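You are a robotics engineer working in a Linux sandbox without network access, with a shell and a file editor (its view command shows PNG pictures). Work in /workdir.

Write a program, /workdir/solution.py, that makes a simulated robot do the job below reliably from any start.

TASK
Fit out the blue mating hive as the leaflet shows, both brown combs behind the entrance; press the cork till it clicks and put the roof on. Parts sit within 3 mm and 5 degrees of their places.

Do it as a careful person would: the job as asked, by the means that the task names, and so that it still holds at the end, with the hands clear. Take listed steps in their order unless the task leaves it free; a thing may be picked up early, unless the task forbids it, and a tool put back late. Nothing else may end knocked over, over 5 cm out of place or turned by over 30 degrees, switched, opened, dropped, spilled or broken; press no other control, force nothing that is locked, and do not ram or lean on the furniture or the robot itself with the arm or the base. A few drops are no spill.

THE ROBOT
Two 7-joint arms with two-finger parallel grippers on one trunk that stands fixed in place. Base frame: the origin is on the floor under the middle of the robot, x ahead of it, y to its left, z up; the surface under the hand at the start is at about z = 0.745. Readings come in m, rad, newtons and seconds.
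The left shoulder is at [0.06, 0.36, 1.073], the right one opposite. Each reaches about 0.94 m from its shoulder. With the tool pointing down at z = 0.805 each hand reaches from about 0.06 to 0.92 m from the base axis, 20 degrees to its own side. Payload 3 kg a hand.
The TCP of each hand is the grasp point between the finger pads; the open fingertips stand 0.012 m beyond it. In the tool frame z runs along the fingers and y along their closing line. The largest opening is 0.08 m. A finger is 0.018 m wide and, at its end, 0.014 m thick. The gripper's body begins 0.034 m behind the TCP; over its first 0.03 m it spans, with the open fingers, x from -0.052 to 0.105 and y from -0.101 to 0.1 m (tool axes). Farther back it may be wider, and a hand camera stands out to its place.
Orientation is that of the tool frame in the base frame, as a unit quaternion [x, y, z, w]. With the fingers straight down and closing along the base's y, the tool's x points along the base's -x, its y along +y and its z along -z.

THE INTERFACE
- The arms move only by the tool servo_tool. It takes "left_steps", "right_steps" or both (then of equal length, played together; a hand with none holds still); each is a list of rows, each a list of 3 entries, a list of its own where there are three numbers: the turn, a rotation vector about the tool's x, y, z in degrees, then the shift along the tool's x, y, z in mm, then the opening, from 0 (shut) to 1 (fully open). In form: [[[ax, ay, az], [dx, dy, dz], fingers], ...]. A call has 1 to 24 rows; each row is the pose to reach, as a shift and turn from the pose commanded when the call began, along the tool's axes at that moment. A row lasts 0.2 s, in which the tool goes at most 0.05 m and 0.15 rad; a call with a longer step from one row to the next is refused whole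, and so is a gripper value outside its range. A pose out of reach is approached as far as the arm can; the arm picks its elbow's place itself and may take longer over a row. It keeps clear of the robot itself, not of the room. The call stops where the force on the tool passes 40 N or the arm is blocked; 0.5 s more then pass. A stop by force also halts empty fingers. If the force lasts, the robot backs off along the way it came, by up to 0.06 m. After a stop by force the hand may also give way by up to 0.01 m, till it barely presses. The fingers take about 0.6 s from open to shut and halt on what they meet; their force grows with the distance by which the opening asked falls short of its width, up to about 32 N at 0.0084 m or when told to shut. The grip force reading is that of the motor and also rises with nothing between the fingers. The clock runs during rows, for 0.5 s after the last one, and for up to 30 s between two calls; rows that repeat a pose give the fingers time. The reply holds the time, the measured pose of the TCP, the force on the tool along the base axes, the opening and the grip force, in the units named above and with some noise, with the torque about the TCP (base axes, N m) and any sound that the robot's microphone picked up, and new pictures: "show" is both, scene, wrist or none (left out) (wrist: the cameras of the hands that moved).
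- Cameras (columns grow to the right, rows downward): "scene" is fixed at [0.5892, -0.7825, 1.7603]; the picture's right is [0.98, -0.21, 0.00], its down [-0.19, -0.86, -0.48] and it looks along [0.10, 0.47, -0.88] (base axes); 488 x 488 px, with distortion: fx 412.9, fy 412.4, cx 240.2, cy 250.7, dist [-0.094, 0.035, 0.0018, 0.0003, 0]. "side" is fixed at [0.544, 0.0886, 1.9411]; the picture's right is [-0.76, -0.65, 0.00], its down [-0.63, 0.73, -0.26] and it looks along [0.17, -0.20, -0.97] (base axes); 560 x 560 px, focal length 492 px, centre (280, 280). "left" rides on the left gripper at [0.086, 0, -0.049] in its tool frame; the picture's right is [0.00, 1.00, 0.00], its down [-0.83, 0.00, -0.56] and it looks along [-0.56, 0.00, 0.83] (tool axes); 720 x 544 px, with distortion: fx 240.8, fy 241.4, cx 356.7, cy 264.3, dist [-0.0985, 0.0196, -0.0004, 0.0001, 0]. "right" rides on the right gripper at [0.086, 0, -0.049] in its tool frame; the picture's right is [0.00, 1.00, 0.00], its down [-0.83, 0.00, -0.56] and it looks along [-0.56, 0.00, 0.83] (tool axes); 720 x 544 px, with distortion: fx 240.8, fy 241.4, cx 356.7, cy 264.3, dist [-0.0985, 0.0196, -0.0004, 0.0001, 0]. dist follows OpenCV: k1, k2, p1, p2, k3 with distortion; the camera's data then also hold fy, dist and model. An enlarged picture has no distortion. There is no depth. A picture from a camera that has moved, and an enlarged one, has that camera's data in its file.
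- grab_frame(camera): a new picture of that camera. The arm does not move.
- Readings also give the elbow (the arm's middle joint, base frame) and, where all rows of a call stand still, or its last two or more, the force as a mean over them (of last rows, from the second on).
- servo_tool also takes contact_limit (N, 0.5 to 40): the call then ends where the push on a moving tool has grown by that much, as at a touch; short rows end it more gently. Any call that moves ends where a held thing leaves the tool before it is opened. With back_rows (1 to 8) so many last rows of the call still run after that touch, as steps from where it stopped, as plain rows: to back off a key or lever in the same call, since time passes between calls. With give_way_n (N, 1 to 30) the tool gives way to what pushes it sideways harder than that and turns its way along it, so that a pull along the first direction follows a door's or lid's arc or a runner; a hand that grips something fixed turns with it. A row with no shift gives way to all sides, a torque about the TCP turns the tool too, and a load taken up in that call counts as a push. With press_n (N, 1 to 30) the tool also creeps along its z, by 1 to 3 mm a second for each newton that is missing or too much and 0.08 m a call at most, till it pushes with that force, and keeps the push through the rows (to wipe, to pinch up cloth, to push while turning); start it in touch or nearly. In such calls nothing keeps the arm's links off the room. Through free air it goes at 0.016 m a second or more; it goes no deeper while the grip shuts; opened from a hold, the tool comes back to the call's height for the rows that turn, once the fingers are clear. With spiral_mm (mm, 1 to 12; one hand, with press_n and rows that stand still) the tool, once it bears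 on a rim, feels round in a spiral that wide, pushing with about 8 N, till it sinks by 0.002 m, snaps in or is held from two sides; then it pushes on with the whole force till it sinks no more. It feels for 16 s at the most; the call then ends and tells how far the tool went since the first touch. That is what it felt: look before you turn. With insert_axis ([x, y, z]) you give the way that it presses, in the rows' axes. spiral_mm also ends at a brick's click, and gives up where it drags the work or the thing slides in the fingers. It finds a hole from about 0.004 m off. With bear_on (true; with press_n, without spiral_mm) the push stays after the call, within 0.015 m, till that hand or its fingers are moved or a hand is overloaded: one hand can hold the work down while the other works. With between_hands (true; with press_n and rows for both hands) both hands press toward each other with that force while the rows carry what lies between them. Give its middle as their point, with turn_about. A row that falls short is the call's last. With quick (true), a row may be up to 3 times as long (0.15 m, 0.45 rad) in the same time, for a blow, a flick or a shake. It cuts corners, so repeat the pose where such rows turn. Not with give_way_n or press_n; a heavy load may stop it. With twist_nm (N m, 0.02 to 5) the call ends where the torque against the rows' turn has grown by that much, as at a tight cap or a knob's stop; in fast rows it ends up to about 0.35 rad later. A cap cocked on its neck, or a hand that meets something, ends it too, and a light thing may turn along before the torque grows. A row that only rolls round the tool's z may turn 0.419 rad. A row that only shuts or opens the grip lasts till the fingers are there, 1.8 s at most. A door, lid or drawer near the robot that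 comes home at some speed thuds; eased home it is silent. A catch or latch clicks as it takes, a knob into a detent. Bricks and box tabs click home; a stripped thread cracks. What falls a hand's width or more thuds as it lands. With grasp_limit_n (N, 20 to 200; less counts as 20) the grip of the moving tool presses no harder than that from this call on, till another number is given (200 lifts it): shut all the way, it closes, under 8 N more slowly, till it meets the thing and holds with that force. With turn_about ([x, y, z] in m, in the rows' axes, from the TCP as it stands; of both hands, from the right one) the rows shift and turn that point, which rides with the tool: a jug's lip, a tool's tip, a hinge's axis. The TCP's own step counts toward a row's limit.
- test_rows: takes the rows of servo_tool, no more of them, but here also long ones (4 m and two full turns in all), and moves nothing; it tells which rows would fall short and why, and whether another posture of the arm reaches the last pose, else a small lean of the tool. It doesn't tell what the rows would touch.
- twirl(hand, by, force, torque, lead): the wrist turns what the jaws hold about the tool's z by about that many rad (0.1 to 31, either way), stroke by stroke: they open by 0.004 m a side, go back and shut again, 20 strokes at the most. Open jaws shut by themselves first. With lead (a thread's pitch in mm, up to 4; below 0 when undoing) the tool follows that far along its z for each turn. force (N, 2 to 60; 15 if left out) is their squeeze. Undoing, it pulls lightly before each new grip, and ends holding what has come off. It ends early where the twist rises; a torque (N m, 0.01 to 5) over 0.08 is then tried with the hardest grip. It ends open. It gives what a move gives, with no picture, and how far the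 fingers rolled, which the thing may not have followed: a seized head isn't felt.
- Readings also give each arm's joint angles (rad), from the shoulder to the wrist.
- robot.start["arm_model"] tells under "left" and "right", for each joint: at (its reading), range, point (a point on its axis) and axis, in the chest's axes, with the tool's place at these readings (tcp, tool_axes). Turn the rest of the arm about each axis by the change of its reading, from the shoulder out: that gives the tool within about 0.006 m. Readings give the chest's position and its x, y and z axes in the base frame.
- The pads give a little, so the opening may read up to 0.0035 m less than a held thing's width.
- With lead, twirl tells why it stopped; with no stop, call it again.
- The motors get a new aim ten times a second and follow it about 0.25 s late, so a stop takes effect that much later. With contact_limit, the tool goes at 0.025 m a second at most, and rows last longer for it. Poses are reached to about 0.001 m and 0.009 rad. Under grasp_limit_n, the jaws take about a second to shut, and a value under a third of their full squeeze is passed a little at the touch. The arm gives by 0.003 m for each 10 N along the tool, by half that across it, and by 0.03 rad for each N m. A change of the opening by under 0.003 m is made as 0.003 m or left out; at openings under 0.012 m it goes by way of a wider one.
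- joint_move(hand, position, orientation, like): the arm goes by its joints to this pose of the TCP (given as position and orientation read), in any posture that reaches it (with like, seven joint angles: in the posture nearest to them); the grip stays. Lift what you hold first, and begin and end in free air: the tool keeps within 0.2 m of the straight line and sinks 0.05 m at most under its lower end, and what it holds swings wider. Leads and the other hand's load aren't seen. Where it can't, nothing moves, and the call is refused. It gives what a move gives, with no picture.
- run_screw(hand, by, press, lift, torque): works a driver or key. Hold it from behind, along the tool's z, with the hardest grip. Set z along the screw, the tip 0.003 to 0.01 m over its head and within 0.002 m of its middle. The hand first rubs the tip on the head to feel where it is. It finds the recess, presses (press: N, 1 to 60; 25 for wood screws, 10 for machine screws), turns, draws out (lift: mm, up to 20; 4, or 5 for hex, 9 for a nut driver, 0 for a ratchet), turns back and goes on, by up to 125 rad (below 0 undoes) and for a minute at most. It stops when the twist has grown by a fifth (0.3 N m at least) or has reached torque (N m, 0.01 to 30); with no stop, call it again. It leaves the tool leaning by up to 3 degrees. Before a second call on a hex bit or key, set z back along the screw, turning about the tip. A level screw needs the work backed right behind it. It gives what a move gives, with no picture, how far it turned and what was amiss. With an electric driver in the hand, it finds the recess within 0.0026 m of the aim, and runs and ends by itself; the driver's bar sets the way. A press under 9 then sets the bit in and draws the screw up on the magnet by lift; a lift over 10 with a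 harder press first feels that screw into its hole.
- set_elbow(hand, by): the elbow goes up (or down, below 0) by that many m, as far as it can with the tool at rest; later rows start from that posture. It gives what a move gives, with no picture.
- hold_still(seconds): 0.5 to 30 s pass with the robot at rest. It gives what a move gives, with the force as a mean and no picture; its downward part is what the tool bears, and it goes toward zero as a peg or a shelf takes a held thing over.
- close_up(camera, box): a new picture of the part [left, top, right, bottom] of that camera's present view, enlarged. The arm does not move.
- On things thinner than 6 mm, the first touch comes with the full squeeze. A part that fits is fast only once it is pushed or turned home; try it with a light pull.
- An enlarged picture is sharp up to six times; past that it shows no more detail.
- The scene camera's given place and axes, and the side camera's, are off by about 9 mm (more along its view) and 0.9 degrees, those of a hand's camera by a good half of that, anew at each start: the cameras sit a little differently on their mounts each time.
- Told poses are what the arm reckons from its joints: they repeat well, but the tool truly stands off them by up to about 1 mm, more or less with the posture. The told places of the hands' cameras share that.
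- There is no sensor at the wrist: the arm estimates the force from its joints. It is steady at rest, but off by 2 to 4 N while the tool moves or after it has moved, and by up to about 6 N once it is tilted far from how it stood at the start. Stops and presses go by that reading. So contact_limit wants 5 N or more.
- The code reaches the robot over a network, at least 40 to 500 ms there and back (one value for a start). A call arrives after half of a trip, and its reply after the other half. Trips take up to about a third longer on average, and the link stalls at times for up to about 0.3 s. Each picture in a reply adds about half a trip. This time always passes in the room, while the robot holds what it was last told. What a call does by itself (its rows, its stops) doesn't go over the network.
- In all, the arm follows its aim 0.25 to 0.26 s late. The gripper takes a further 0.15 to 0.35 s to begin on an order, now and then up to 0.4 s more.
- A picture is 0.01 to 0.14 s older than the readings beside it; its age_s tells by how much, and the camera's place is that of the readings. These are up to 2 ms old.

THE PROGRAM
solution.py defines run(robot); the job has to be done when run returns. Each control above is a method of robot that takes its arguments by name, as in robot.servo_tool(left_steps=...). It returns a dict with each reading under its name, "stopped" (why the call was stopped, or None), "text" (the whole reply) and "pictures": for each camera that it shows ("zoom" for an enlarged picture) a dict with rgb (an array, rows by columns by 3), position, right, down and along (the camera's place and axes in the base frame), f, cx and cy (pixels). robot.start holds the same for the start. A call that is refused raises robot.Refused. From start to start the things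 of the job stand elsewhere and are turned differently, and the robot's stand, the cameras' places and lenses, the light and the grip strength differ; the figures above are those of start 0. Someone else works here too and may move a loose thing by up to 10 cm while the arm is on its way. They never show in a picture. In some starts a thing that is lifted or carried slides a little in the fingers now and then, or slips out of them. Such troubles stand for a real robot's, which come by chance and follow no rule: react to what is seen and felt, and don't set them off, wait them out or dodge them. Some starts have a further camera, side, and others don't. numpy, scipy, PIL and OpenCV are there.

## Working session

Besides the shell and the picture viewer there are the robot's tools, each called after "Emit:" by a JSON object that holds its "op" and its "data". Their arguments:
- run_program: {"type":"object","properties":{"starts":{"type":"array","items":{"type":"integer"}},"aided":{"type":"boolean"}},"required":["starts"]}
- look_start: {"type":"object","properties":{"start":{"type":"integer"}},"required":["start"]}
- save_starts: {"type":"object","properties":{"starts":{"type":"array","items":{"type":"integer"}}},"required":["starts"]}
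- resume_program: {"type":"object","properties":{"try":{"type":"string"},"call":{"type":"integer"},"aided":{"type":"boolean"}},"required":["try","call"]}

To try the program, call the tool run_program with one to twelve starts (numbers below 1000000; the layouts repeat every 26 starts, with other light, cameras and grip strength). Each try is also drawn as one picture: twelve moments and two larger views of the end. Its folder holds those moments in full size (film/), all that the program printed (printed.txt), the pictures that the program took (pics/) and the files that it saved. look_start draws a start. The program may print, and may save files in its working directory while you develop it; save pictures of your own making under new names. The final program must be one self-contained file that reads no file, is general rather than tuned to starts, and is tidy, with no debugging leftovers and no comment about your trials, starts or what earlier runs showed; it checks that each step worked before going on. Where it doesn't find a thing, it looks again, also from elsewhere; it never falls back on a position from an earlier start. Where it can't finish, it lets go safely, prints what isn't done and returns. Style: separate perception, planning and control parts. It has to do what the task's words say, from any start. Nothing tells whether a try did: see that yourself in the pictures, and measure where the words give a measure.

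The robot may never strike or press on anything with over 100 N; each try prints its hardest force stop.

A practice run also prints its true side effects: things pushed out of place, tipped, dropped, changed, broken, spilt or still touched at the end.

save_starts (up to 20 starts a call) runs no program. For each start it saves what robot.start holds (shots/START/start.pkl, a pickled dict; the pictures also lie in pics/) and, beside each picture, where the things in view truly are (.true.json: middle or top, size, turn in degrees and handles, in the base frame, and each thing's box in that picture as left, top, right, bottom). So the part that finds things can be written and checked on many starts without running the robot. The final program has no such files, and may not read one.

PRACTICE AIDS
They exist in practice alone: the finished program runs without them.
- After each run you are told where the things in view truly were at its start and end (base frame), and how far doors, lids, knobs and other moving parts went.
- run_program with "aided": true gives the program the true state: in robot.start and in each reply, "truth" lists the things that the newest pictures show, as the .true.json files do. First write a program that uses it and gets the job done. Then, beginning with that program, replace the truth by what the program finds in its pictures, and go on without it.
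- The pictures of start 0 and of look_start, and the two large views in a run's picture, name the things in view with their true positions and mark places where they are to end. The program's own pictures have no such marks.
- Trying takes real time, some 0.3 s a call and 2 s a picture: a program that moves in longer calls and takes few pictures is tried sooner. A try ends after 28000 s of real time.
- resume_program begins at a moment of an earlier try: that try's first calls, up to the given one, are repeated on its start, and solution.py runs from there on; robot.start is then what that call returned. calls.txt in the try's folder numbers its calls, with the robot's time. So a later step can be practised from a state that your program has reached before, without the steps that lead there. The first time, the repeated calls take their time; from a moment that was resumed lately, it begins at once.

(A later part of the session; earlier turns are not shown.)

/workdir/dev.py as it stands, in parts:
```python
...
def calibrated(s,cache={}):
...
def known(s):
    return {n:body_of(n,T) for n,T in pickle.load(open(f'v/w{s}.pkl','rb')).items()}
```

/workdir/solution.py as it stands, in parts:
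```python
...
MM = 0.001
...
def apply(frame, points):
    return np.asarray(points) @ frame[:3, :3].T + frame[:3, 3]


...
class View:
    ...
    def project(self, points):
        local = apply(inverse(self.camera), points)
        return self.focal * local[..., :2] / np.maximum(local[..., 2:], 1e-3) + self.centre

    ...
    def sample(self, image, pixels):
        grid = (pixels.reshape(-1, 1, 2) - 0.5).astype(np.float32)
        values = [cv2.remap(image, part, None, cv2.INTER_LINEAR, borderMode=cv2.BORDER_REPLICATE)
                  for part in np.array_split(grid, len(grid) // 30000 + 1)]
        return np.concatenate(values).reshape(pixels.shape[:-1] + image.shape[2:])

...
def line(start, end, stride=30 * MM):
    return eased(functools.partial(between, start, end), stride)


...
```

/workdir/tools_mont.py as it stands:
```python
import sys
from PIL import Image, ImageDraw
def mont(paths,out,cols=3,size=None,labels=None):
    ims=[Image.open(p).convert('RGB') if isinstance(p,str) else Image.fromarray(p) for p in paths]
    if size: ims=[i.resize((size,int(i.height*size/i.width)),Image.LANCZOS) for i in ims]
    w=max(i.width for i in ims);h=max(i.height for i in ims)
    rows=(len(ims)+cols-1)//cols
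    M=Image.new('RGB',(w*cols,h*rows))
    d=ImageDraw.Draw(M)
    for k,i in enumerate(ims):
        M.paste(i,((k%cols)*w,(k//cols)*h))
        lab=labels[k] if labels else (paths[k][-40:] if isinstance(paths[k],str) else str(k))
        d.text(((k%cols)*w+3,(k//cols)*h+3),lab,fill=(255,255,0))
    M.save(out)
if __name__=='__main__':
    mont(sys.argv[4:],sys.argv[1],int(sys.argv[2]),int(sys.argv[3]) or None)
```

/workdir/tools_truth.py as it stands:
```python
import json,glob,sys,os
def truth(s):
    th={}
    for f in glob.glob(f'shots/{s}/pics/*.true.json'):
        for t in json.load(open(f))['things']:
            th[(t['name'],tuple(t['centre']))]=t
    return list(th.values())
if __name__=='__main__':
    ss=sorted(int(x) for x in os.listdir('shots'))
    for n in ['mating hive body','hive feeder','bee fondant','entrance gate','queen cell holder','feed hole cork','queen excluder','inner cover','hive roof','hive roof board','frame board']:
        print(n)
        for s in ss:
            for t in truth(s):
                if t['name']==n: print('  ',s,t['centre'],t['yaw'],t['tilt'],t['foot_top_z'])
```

```bash
cd /workdir && cat > t7.py <<'E'
from dev import *
ims=[]
for s in (0,3,8,2):
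    V,ms,hive=calibrated(s);K=known(s);B=K['frame board'].pose
    for v,z in((V[1],27),):
        xs=np.arange(-140,-20,.25);ys=np.arange(-135,-15,.25)
        P=np.stack(np.broadcast_arrays(xs[None,:],ys[:,None],z),-1).astype(float)
        P[ys>-80,:,2]=46
        im=v.sample(v.rgb,v.project(apply(B,P*MM))).copy()
        for x in range(-140,-20,10):cv2.line(im,((x+140)*4,0),((x+140)*4,6),(255,255,255))
        for y in range(-130,-15,10):cv2.line(im,(0,(y+135)*4),(6,(y+135)*4),(255,255,255))
        ims.append(im)
        g=im.mean(2);sl=g[60:160,100:360]<0.55*np.median(g[70:150,110:340]);r,c=np.nonzero(ndimage.binary_opening(sl,np.ones((5,5))))
        if len(r):print(s,'slot x',(c.min()+100)/4-140,(c.max()+100)/4-140,'y',(np.percentile(r,1)+60)/4-135,(np.percentile(r,99)+60)/4-135)
mont(ims,'v/m.png',4,400,list('0382'))
E
python3 t7.py; head -c 1500 runs/007_start12/calls.txt; echo; cat runs/007_start12/printed.txt | head -40; sed -n '/^def run/,$p' runs/007_start12/solution.py
```

```text
0 slot x -102.5 -61.5 y -108.25 -104.5
3 slot x -103.0 -61.5 y -109.5 -105.25
8 slot x -103.0 -61.75 y -111.75 -107.75
2 slot x -103.25 -61.75 y -109.25 -105.0
1 3.9 s servo_tool
2 5.9 s servo_tool
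3 7.5 s hold_still
4 9.0 s hold_still
5 10.5 s hold_still
6 11.0 s close_up
7 12.4 s servo_tool
8 13.6 s servo_tool
9 14.8 s servo_tool
10 16.4 s servo_tool
11 17.9 s hold_still
12 19.4 s hold_still
13 20.9 s hold_still
14 21.4 s close_up
15 22.8 s servo_tool
16 23.9 s servo_tool
17 25.1 s servo_tool
18 26.8 s servo_tool
19 28.4 s hold_still
20 29.8 s hold_still
21 31.2 s hold_still
22 31.8 s close_up
23 33.2 s servo_tool
24 34.4 s servo_tool
25 35.6 s servo_tool
26 36.1 s grab_frame
27 38.7 s servo_tool
28 39.3 s grab_frame
29 40.7 s servo_tool
30 43.4 s servo_tool
31 45.0 s servo_tool
32 46.2 s servo_tool
33 47.8 s hold_still
34 49.0 s servo_tool
35 50.5 s hold_still
36 51.0 s grab_frame
37 54.0 s servo_tool
38 54.6 s grab_frame
39 57.6 s servo_tool
40 59.3 s servo_tool
41 61.2 s servo_tool
42 61.9 s test_rows

(5.9, [0.6004, -0.2996, 1.0001], [2.0, 0.1, 0.9], [-0.13, 0.22, 0.25], 0.0801, 0.1, None) [0.001, 1.0, 0.001, 0.0]
   (7.5, [0.6003, -0.2996, 1.0], [2.0, 0.0, 0.7], [-0.11, 0.2, 0.26], 0.0801, 0.0, None) [0.001, 1.0, 0.0, 0.0]
   (9.0, [0.6003, -0.2996, 1.0], [2.0, 0.2, 0.8], [-0.12, 0.2, 0.26], 0.0801, 0.0, None) [0.001, 1.0, 0.001, 0.0]
   (10.5, [0.6003, -0.2996, 1.0], [2.0, 0.1, 0.7], [-0.11, 0.21, 0.27], 0.0801, 0.1, None) [0.001, 1.0, 0.001, 0.0]
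[ 86.2995244   -0.27559905 -48.5004756 ] [-0.56090133 -0.000934    0.82789867]
  still row (12.4, [0.6003, -0.2996, 1.0], [2.0, 0.2, 0.7], [-0.13, 0.2, 0.26], 0.0801, 0.0, None) [0.001, 1.0, 0.001, 0.0]
  still row (13.6, [0.6003, -0.2996, 1.0], [1.9, 0.1, 0.8], [-0.13, 0.18, 0.26], 0.0801, 0.2, None) [0.001, 1.0, 0.001, 0.0]
  still row (14.8, [0.6003, -0.2996, 1.0], [2.0, 0.1, 0.8], [-0.13, 0.2, 0.27], 0.0801, 0.0, None) [0.001, 1.0, 0.001, 0.0]
(16.4, [0.6191, -0.2699, 1.0002], [1.1, 0.7, -0.2], [-0.07, 0.1, 0.31], 0.0801, 0.1, None) [-0.176, 0.984, 0.0, -0.002]
   (17.9, [0.6191, -0.2702, 1.0001], [1.2, 1.0, 0.0], [-0.13, 0.1, 0.29], 0.0801, 0.1, None) [-0.174, 0.985, 0.0, -0.001]
   (19.4, [0.6191, -0.2702, 1.0001], [1.1, 0.9, 0.0], [-0.11, 0.1, 0.29], 0.0801, 0.1, None) [-0.174, 0.985, 0.0, -0.001]
   (20.9, [0.6191, -0.2702, 1.0001], [1.3, 0.9, 0.0], [-0.12, 0.11, 0.29], 0.0801, 0.1, None) [-0.174, 0.985, 0.0, -0.001]
[ 8.64280319e+01 -6.21567973e-03 -4.82299208e+01] [-5.61569082e-01  7.34192635e-04  8.27496174e-01]
  still row (22.8, [0.6191, -0.2702, 1.0001], [1.2, 1.0, 0.0], [-0.13, 0.1, 0.3], 0.0801, 0.1, None) [-0.174, 0.985, 0.0, -0.001]
  still row (23.9, [0.6191, -0.2702, 1.0001], [1.2, 0.9, 0.1], [-0.13, 0.09, 0.28], 0.0801, 0.0, None) [-0.174, 0.985, 0.0, -0.001]
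  still row (25.1, [0.6191, -0.2702, 1.0001], [1.1, 1.0, 0.1], [-0.12, 0.09, 0.28], 0.0801, 0.0, None) [-0.174, 0.985, 0.0, -0.001]
(26.8, [0.6411, -0.2396, 0.9997], [0.6, 0.1, -0.2], [-0.12, 0.15, 0.29], 0.0801, 0.0, None) [-0.341, 0.94, -0.001, 0.001]
   (28.4, [0.6403, -0.2402, 0.9998], [0.3, 0.3, -0.6], [-0.1, 0.05, 0.26], 0.0801, 0.1, None) [-0.34, 0.94, -0.001, 0.001]
   (29.8, [0.6403, -0.2402, 0.9998], [0.3, 0.2, -0.6], [-0.08, 0.05, 0.26], 0.0801, 0.1, None) [-0.34, 0.94, -0.001, 0.001]
   (31.2, [0.6403, -0.2402, 0.9998], [0.2, 0.2, -0.6], [-0.09, 0.05, 0.25], 0.0801, 0.1, None) [-0.34, 0.94, -0.001, 0.001]
[ 86.37980128   0.13024273 -48.404266  ] [-5.61730497e-01 -1.98394319e-04  8.27278435e-01]
  still row (33.2, [0.6403, -0.2402, 0.9998], [0.2, 0.2, -0.6], [-0.08, 0.05, 0.25], 0.0801, 0.1, None) [-0.34, 0.94, -0.001, 0.001]
  still row (34.4, [0.6403, -0.2402, 0.9998], [0.2, 0.2, -0.6], [-0.08, 0.05, 0.26], 0.0801, 0.1, None) [-0.34, 0.94, -0.001, 0.001]
  still row (35.6, [0.6403, -0.2402, 0.9998], [0.2, 0.1, -0.6], [-0.07, 0.05, 0.27], 0.0801, 0.1, None) [-0.34, 0.94, -0.001, 0.001]
{'name': 'mating hive body', 'centre': [0.698, -0.155, 0.795], 'size': [0.238, 0.145, 0.1], 'yaw': -91.0, 'tilt': 0, 'foot_top_z': [0.745, 0.845]}
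{'name': 'mating hive body', 'centre': [0.698, -0.155, 0.795], 'size': [0.238, 0.145, 0.1], 'yaw': -91.0, 'tilt': 0, 'foot_top_z': [0.745, 0.845]}
hive (45.0, [0.6535, -0.1543, 0.8432], [0.0, -0.1, 1.3], [0.03, 0.04, 0.23], 0.0048, 25.9, None)
(47.8, [0.6535, -0.154, 0.8529], [0.2, 0.5, -4.9], [0.13, 0.26, 0.32], 0.0048, 25.7, None)
(50.5, [0.6537, -0.1543, 0.8828], [0.9, -0.2, -2.5], [0.22, 0.43, 0.33], 0.0048, 25.7, None)
{'name': 'mating hive body', 'centre': [0.698, -0.155, 0.834], 'size': [0.238, 0.145, 0.1], 'yaw': -91.0, 'tilt': 1, 'foot_top_z': [0.783, 0.885]}
(54.0, [0.6937, -0.2143, 0.8832], [0.2, 1.2, -4.1], [0.04, 0.12, 0.31], 0.0048, 26.3, None)
{'name': 'mating hive body', 'centre': [0.715, -0.254, 0.834], 'size': [0.238, 0.145, 0.1], 'yaw': -160.0, 'tilt': 7, 'foot_top_z': [0.768, 0.9]}
stopped stopped in row 1 (right hand): the force on the tool changed by as much as was asked; the commanded pose now lies on the row's line, as far along as the tool got
(57.6, [0.6934, -0.2133, 0.8497], [1.2, -0.3, 1.2], [-0.21, 0.18, 0.39], 0.0048, 26.4, 'stopped in row 1 (right hand): the force on the tool changed')
{'stopped': None, 'text': 'right hand would fall short: row 1 (row 1: the arm is stretched; short by 0.253 m and 0.0 rad; no clear posture reaches the last pose from here)', 'right hand would fall short': 'row 1 (row 1: the arm is stretched; short by 0.253 m and 0.0 rad; no clear posture reaches the last pose from here)', 'truth': [{'name': 'mating hive body', 'centre': [0.706, -0.256, 0.801], 'size': [0.238, 0.145, 0.1], 'yaw': -160.0, 'tilt': 4, 'foot_top_z': [0.745, 0.857]}, {'name': 'yellow foundation frame', 'centre': [0.811, -0.446, 0.804], 'size': [0.018, 0.107, 0.078], 'yaw': -79.0, 'tilt': 0, 'foot_top_z': [0.765, 0.843]}, {'name': 'brown comb frame',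 'centre': [0.834, -0.572, 0.804], 'size': [0.018, 0.107, 0.078], 'yaw': -79.0, 'tilt': 0, 'foot_top_z': [0.765, 0.843]}, {'name': 'brown comb frame', 'centre': [0.803, -0.404, 0.804], 'size': [0.018, 0.107, 0.078], 'yaw': -79.0, 'tilt': 0, 'foot_top_z': [0.765, 0.843]}, {'name': 'yellow foundation frame', 'centre': [0.819, -0.488, 0.804], 'size': [0.018, 0.107, 0.078], 'yaw': -79.0, 'tilt': 0, 'foot_top_z': [0.765, 0.843]}, {'name': 'yellow foundation frame', 'centre': [0.827, -0.53, 0.804], 'size': [0.018, 0.107, 0.078], 'yaw': -79.0, 'tilt': 0, 'foot_top_z': [0.765, 0.843]}, {'name': 'queen excluder', 'centre': [0.793, -0.353, 0.799], 'size': [0.004, 0.094, 0.084], 'yaw': -79.0, 'tilt': 2, 'foot_top_z': [0.757, 0.841]}, {'name': 'hive feeder', 'centre': [0.698, -0.588, 0.799], 'size': [0.05, 0.093, 0.084], 'yaw': -80.0, 'tilt': 0, 'foot_top_z': [0.757, 0.841]}, {'name': 'bee fondant', 'centre': [0.683, -0.509, 0.79], 'size': [0.036, 0.078, 0.066], 'yaw': -80.0, 'tilt': 0, 'foot_top_z': [0.757, 0.823]}, {'name': 'entrance gate', 'centre': [0.62, -0.416, 0.782], 'size': [0.04, 0.021, 0.052], 'yaw': -79.0, 'tilt': 5, 'foot_top_z': [0.756, 0.809]}, {'name': 'inner cover', 'centre': [0.709, 0.182, 0.767], 'size': [0.226, 0.107, 0.02], 'yaw': 79.0, 'tilt': 7, 'foot_top_z': [0.745, 0.788]}, {'name': 'queen cell holder', 'centre': [0.696, -0.431, 0.784], 'size': [0.024, 0.023, 0.047], 'yaw': -80.0, 'tilt': 0, 'foot_top_z': [0.761, 0.808]}, {'name': 'hive roof', 'centre': [0.925, 0.226, 0.788], 'size': [0.256, 0.138, 0.063], 'yaw': 100.0, 'tilt': 0, 'foot_top_z': [0.757, 0.82]}, {'name': 'feed hole cork', 'centre': [0.685, -0.376, 0.794], 'size': [0.03, 0.029, 0.026], 'yaw': -23.0, 'tilt': 0, 'foot_top_z': [0.781, 0.806]}, {'name': 'frame board', 'centre': [0.75, -0.477, 0.79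], 'size': [0.28, 0.27, 0.09], 'yaw': -79.0, 'tilt': 0, 'foot_top_z': [0.745, 0.835]}], 'pictures': {}}
def run(robot):
    L=Arm(robot,'left');R=Arm(robot,'right')
    def cam():
        z=robot.close_up(camera='right',box=[200,150,520,450])['pictures']['zoom'];return z
    R.go([0.6,-0.3,1.0])
    for k in range(3):
        r=R.go([0.6+0.02*k,-0.3+0.03*k,1.0],down(20*k));print(brief(r,'right'),r['right_orientation'])
        for j in range(3):
            r=robot.hold_still(seconds=0.5);print('  ',brief(r,'right'),r['right_orientation'])
        z=cam();Rm=Rot.from_quat(r['right_orientation']).as_matrix();print(Rm.T@(z['position']-r['right_position'])*1000,Rm.T@z['along'])
        for j in range(3):
            r=robot.servo_tool(right_steps=[[[0,0,0],[0,0,0],1]]);print('  still row',brief(r,'right'),r['right_orientation'])
    for k in range(2):
        c,ey,yaw=hive(robot);R.go(c-ey*0.0575+[0,0,0.04],down(yaw+180),0.5)
    r=R.go(R.p*[1,1,0]+[0,0,0.843],contact_limit=10);r=R.go(R.p,g=0);print('hive',brief(r,'right'))
    r=R.go(R.p+[0,0,0.01]);r=robot.hold_still(seconds=0.6);print(brief(r,'right'))
    r=R.go(R.p+[0,0,0.03]);r=robot.hold_still(seconds=0.6);print(brief(r,'right'))
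    hive(robot)
    r=R.go(R.p+[0.04,-0.06,0],down(20),step=0.01);print(brief(r,'right'))
    hive(robot)
    r=R.go([R.p[0],R.p[1],0.843],contact_limit=8);print(brief(r,'right'))
    R.go(R.p,g=0.5);R.go(R.p+[0,0,0.15],show='scene')
    print(robot.test_rows(right_steps=[[[0,0,0],[-400,0,0],1]]))
```

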